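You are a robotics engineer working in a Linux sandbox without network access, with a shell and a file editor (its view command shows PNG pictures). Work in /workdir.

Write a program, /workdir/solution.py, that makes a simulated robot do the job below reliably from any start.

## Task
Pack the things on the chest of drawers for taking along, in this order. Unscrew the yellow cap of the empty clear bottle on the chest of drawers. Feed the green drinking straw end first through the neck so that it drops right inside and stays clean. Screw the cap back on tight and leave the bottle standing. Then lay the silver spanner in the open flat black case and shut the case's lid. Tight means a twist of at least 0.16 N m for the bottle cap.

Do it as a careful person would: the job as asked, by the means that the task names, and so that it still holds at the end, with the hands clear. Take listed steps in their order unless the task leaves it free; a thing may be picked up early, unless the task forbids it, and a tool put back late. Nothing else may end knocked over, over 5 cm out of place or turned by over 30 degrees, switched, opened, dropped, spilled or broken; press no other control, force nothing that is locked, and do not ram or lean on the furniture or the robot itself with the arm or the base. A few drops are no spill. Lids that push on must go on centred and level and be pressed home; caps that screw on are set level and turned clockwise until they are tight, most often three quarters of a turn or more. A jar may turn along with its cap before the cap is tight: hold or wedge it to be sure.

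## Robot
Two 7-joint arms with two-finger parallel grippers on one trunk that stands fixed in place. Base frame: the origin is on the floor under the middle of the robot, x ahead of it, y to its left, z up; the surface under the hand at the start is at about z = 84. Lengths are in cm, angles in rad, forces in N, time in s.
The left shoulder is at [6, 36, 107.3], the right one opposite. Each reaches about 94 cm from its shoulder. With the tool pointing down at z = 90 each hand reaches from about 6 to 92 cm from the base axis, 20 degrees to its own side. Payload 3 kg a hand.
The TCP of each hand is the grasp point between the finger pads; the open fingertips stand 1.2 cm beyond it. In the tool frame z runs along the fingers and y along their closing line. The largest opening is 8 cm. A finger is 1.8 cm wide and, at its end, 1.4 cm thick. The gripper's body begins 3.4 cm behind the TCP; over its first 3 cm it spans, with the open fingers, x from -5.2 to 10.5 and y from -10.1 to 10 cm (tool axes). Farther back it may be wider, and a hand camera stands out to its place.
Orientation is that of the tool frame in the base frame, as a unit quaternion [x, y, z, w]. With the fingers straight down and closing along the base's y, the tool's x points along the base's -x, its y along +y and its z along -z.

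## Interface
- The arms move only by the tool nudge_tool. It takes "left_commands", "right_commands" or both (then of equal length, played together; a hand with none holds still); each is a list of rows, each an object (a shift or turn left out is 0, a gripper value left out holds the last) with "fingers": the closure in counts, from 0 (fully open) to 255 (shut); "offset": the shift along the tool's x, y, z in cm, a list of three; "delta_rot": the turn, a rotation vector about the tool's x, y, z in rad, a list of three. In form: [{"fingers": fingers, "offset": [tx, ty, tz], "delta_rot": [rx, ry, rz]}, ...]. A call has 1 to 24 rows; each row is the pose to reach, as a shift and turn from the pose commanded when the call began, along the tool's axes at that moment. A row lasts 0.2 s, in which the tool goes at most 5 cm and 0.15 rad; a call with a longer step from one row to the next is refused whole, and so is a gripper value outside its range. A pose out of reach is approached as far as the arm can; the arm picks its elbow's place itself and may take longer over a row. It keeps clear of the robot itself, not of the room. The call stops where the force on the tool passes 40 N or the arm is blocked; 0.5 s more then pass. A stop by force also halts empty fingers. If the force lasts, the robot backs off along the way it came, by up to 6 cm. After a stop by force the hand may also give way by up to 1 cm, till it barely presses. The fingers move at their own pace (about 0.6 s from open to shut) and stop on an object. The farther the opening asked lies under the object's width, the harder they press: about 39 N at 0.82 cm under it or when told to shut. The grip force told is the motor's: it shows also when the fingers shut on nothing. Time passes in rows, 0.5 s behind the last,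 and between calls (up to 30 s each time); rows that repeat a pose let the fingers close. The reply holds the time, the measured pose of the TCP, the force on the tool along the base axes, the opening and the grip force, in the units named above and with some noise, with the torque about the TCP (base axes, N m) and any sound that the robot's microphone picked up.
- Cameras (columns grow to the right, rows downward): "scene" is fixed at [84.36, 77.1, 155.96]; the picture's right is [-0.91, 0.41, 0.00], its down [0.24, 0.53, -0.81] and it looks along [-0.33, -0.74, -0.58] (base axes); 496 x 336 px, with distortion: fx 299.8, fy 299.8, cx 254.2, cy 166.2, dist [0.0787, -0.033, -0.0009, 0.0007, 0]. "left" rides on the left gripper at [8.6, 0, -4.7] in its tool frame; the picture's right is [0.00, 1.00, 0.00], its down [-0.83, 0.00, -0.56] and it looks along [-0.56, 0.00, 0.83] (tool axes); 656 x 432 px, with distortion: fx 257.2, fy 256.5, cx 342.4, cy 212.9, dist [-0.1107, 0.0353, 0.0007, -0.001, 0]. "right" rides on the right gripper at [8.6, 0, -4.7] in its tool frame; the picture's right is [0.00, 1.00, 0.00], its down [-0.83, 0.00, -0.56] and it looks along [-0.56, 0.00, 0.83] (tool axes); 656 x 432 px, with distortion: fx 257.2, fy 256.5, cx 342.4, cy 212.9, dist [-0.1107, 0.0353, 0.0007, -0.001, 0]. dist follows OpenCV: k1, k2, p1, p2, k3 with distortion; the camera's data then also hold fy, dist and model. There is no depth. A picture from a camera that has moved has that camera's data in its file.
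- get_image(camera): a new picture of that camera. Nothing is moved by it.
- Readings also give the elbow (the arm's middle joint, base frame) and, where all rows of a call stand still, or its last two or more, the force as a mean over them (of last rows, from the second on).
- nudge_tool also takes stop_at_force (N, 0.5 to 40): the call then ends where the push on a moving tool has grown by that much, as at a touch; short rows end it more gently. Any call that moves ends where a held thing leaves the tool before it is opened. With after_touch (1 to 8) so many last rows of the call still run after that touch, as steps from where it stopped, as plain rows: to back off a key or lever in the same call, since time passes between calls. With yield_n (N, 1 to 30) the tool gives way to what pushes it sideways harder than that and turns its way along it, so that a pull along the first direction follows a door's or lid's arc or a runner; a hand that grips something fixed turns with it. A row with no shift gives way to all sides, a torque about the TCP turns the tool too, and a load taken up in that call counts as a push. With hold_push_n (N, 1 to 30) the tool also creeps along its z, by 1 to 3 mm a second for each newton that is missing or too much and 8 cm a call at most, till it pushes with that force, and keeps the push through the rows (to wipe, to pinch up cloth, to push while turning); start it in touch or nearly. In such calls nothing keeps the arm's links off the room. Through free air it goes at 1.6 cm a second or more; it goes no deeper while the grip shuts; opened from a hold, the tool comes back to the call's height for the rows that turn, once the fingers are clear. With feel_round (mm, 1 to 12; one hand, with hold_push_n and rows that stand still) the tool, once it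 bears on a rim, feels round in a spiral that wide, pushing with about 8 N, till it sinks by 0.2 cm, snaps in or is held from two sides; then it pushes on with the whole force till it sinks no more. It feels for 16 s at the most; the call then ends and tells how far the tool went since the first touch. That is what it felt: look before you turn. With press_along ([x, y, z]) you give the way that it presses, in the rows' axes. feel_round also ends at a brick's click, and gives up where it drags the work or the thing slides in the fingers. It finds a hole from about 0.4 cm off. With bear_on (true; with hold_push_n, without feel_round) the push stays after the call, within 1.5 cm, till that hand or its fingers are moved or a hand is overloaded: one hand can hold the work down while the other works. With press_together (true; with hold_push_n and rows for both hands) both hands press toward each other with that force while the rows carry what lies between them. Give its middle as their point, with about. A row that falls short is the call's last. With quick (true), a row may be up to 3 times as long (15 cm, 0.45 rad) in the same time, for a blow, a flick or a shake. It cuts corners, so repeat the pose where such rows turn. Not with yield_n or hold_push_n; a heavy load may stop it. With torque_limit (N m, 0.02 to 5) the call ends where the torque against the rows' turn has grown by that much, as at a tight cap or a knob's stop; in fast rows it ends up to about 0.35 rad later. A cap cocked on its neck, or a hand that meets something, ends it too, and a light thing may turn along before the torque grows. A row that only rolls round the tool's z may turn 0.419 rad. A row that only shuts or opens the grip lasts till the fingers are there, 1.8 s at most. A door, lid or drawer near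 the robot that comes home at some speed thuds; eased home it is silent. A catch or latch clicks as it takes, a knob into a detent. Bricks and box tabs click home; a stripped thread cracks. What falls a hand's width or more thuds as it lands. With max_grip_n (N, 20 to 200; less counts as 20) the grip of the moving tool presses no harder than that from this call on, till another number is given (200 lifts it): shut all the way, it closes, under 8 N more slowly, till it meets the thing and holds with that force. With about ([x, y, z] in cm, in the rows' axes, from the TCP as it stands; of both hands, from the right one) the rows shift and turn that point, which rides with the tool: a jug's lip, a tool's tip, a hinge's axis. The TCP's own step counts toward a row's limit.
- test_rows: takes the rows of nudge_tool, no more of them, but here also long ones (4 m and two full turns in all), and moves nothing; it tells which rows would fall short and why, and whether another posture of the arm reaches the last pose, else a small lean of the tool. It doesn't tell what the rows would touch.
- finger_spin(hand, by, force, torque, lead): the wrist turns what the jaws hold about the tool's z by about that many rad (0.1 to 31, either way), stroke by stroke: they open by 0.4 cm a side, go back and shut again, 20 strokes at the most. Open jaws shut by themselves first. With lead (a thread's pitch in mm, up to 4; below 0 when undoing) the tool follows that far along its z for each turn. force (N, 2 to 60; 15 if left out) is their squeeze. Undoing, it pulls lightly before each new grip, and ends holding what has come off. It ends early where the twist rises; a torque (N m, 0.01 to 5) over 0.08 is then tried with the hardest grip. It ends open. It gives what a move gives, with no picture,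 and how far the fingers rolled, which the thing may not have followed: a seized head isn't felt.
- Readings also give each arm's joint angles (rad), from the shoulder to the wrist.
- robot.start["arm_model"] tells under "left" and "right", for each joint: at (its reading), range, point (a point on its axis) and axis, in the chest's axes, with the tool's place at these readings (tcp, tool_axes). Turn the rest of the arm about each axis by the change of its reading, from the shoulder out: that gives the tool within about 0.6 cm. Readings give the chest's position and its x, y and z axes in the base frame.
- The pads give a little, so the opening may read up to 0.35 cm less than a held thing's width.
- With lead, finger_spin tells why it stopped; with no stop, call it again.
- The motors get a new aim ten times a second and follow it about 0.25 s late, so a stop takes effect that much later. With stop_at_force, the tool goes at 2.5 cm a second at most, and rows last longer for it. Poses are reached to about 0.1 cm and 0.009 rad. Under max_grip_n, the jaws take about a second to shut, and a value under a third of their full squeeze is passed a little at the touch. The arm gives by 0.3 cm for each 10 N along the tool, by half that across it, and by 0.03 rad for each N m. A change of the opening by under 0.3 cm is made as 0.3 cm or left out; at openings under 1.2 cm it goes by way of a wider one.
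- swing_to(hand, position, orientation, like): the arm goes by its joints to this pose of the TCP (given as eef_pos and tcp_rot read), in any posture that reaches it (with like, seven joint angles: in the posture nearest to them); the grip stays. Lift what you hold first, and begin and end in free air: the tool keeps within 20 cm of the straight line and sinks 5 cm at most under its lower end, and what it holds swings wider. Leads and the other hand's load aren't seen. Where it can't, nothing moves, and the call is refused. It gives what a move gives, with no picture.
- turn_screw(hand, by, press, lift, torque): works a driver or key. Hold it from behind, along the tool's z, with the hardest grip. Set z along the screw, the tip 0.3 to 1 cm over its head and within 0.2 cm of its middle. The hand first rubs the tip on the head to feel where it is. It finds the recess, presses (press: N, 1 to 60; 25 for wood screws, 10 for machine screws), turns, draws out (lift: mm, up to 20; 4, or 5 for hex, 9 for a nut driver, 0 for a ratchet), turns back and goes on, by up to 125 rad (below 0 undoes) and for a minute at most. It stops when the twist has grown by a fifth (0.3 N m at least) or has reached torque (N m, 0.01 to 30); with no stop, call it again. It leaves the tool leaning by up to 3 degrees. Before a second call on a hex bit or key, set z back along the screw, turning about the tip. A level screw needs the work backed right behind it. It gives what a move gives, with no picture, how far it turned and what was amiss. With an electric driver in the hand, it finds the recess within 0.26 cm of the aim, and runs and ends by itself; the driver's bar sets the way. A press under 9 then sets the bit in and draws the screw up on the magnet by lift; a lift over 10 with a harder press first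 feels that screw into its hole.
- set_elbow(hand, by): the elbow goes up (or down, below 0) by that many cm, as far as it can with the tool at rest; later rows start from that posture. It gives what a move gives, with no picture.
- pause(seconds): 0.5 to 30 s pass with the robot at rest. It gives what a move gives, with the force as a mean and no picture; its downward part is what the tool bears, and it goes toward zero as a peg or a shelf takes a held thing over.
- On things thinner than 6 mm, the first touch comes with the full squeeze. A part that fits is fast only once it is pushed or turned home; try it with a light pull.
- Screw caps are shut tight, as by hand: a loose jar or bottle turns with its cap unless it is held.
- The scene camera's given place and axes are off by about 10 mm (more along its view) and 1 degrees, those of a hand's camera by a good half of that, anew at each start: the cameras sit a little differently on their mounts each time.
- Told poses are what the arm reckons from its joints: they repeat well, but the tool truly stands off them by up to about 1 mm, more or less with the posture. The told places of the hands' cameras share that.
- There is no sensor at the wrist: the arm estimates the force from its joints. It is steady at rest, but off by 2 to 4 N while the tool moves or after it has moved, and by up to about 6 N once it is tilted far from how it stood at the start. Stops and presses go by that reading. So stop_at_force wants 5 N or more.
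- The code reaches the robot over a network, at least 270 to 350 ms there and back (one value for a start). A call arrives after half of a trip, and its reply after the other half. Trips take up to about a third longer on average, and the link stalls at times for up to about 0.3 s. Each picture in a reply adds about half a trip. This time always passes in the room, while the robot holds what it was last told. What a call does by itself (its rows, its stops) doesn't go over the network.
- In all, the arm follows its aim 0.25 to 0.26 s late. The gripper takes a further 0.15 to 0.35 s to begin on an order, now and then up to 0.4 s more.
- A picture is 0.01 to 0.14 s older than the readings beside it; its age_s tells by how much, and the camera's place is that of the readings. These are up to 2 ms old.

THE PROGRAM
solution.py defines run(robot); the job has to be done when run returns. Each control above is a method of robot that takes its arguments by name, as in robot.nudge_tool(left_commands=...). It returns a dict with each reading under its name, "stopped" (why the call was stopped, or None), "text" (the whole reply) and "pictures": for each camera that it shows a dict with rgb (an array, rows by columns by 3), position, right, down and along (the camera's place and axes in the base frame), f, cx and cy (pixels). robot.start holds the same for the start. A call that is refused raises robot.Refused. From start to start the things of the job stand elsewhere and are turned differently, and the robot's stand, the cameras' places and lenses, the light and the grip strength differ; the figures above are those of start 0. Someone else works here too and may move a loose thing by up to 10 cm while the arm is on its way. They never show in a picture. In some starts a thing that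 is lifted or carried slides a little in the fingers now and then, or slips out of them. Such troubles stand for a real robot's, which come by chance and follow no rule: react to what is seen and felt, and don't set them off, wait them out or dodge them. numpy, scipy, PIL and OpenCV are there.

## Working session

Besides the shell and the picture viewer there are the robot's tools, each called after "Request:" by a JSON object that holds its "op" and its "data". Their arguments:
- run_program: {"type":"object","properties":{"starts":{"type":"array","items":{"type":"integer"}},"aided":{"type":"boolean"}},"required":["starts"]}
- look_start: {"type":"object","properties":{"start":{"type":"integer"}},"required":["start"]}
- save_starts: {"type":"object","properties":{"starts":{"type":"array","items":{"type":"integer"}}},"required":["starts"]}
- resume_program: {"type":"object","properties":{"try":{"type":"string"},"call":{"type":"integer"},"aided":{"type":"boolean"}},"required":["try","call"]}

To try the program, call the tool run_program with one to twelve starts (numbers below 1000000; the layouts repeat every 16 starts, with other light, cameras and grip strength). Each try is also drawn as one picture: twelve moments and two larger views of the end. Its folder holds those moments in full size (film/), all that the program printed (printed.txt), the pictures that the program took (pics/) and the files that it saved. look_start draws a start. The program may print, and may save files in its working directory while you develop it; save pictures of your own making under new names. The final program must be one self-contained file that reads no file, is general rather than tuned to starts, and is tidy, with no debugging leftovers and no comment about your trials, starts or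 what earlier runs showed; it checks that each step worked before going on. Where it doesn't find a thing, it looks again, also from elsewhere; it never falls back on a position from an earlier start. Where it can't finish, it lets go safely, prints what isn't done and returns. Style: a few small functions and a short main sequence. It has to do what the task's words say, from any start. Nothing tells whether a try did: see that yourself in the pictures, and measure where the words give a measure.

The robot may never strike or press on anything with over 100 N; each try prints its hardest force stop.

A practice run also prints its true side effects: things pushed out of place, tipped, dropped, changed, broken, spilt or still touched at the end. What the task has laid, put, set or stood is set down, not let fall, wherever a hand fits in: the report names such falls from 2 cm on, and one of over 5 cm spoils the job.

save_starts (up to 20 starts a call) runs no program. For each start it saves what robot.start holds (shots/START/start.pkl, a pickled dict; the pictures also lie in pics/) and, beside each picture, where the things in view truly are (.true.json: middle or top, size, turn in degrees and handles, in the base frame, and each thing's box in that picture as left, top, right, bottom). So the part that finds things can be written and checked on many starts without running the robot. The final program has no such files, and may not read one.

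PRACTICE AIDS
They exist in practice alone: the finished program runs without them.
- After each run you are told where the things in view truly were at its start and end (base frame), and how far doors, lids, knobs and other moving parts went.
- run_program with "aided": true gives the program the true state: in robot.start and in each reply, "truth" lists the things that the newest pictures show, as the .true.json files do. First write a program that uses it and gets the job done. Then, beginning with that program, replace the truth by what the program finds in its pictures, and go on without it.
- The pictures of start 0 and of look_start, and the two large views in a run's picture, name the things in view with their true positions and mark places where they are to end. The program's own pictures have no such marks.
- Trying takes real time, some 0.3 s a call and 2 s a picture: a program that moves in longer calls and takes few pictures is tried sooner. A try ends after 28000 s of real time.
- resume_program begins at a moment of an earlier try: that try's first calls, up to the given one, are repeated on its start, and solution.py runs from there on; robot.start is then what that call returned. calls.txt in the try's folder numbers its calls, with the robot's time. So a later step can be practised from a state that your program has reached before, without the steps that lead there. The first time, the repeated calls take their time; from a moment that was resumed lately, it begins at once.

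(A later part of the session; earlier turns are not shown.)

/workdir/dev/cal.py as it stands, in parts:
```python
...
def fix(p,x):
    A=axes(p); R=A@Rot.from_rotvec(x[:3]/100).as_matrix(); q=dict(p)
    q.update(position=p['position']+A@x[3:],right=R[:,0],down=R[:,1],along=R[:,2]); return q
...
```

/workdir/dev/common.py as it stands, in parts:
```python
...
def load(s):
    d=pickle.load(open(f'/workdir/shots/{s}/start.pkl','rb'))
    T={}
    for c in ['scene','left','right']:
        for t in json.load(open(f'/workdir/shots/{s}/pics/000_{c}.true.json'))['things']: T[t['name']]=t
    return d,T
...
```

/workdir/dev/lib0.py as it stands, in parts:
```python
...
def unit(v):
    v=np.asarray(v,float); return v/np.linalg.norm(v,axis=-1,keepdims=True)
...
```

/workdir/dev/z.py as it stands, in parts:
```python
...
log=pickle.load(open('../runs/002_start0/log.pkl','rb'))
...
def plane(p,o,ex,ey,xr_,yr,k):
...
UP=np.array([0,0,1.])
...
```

View /workdir/dev/s.png

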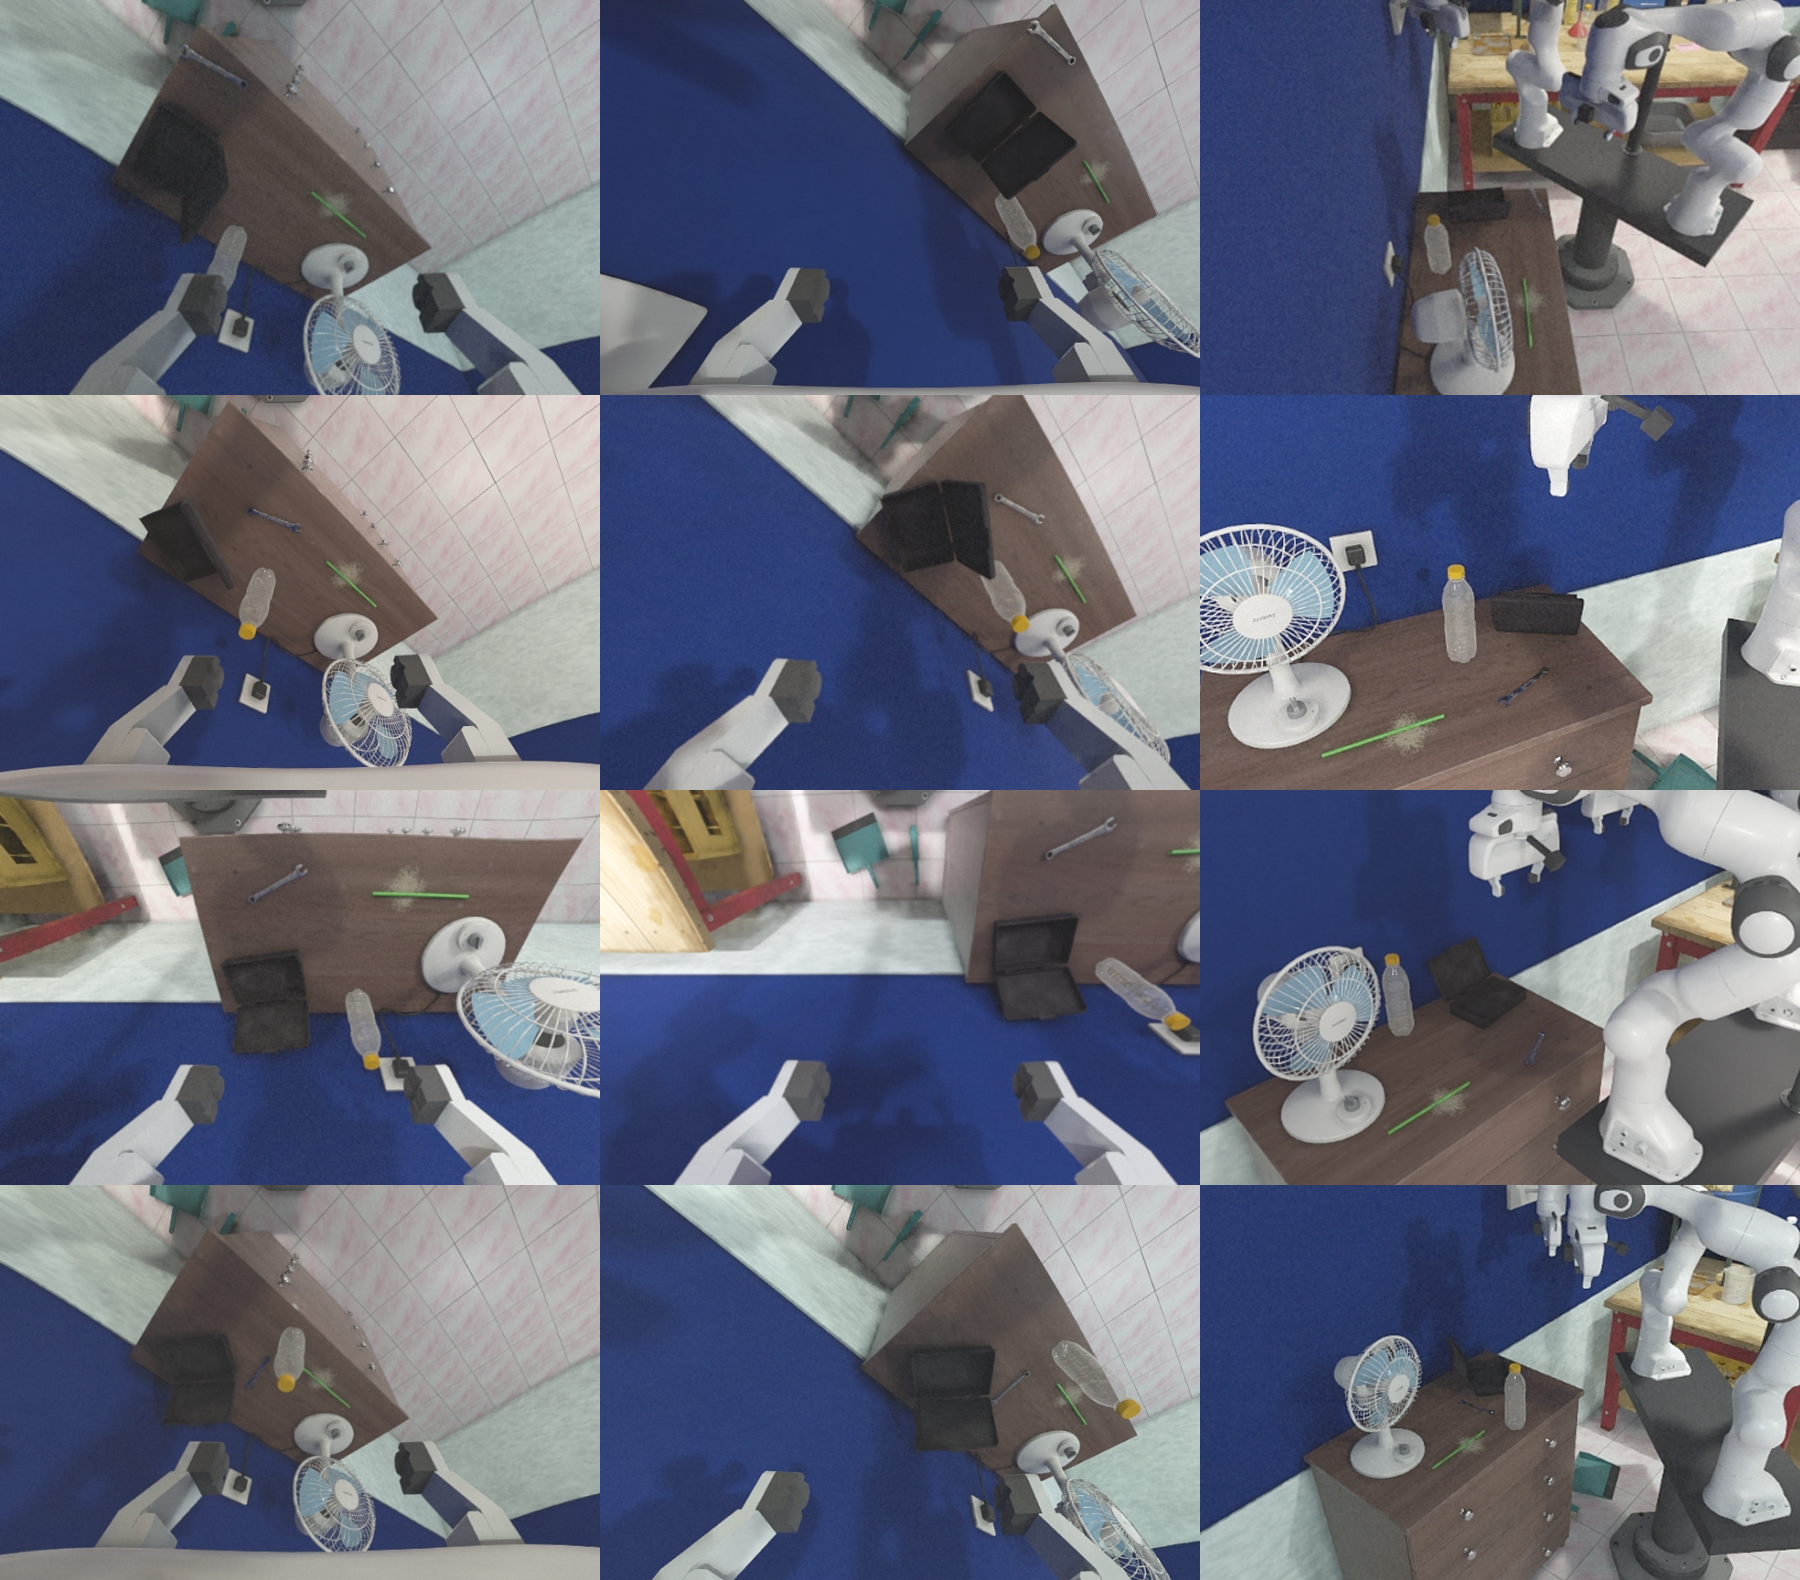

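```bash
cd /workdir/dev; cat > c2.py <<'E'
from z import *
l6=pickle.load(open('../runs/006_start0/log.pkl','rb')); l4=pickle.load(open('../runs/004_start0/log.pkl','rb'))
ims=[]
for p in (l6[2]['pic'],log[4]['pic']):
    p=fix(p,xl); d=unit(np.array([65,5.4,0])-p['position']*[1,1,0]); print(p['position'],np.linalg.norm((np.array([65,5.4,0])-p['position'])[:2]))
    ims.append(plane(p,[65,5.4,0],np.cross(d,UP),UP,(-5,5),(82,110),32))
u=np.array([1,-1,0])/2**.5; v=np.array([1,1,0])/2**.5; o=np.array([74,24.5,0])
w=[plane(fix(l6[i]['pic'],xl),o+35.3*u,-v,UP,(-10,90),(94,150),8) for i in(2,11)]
ims.append(np.vstack(w)[:ims[0].shape[0]])
a=np.vstack([cv2.resize((255*(p['rgb'][:,:,::-1]/255)**.7).astype(np.uint8),(680,448)) for p in(l6[19]['pic'],l6[20]['pic'])])
cv2.imwrite('s.png',np.hstack(ims+[a]))
E
python c2.py
```

```text
[62.4  21.15 93.45] 15.962874969350588
[ 44.93  24.98 112.47] 28.037484827981007
```

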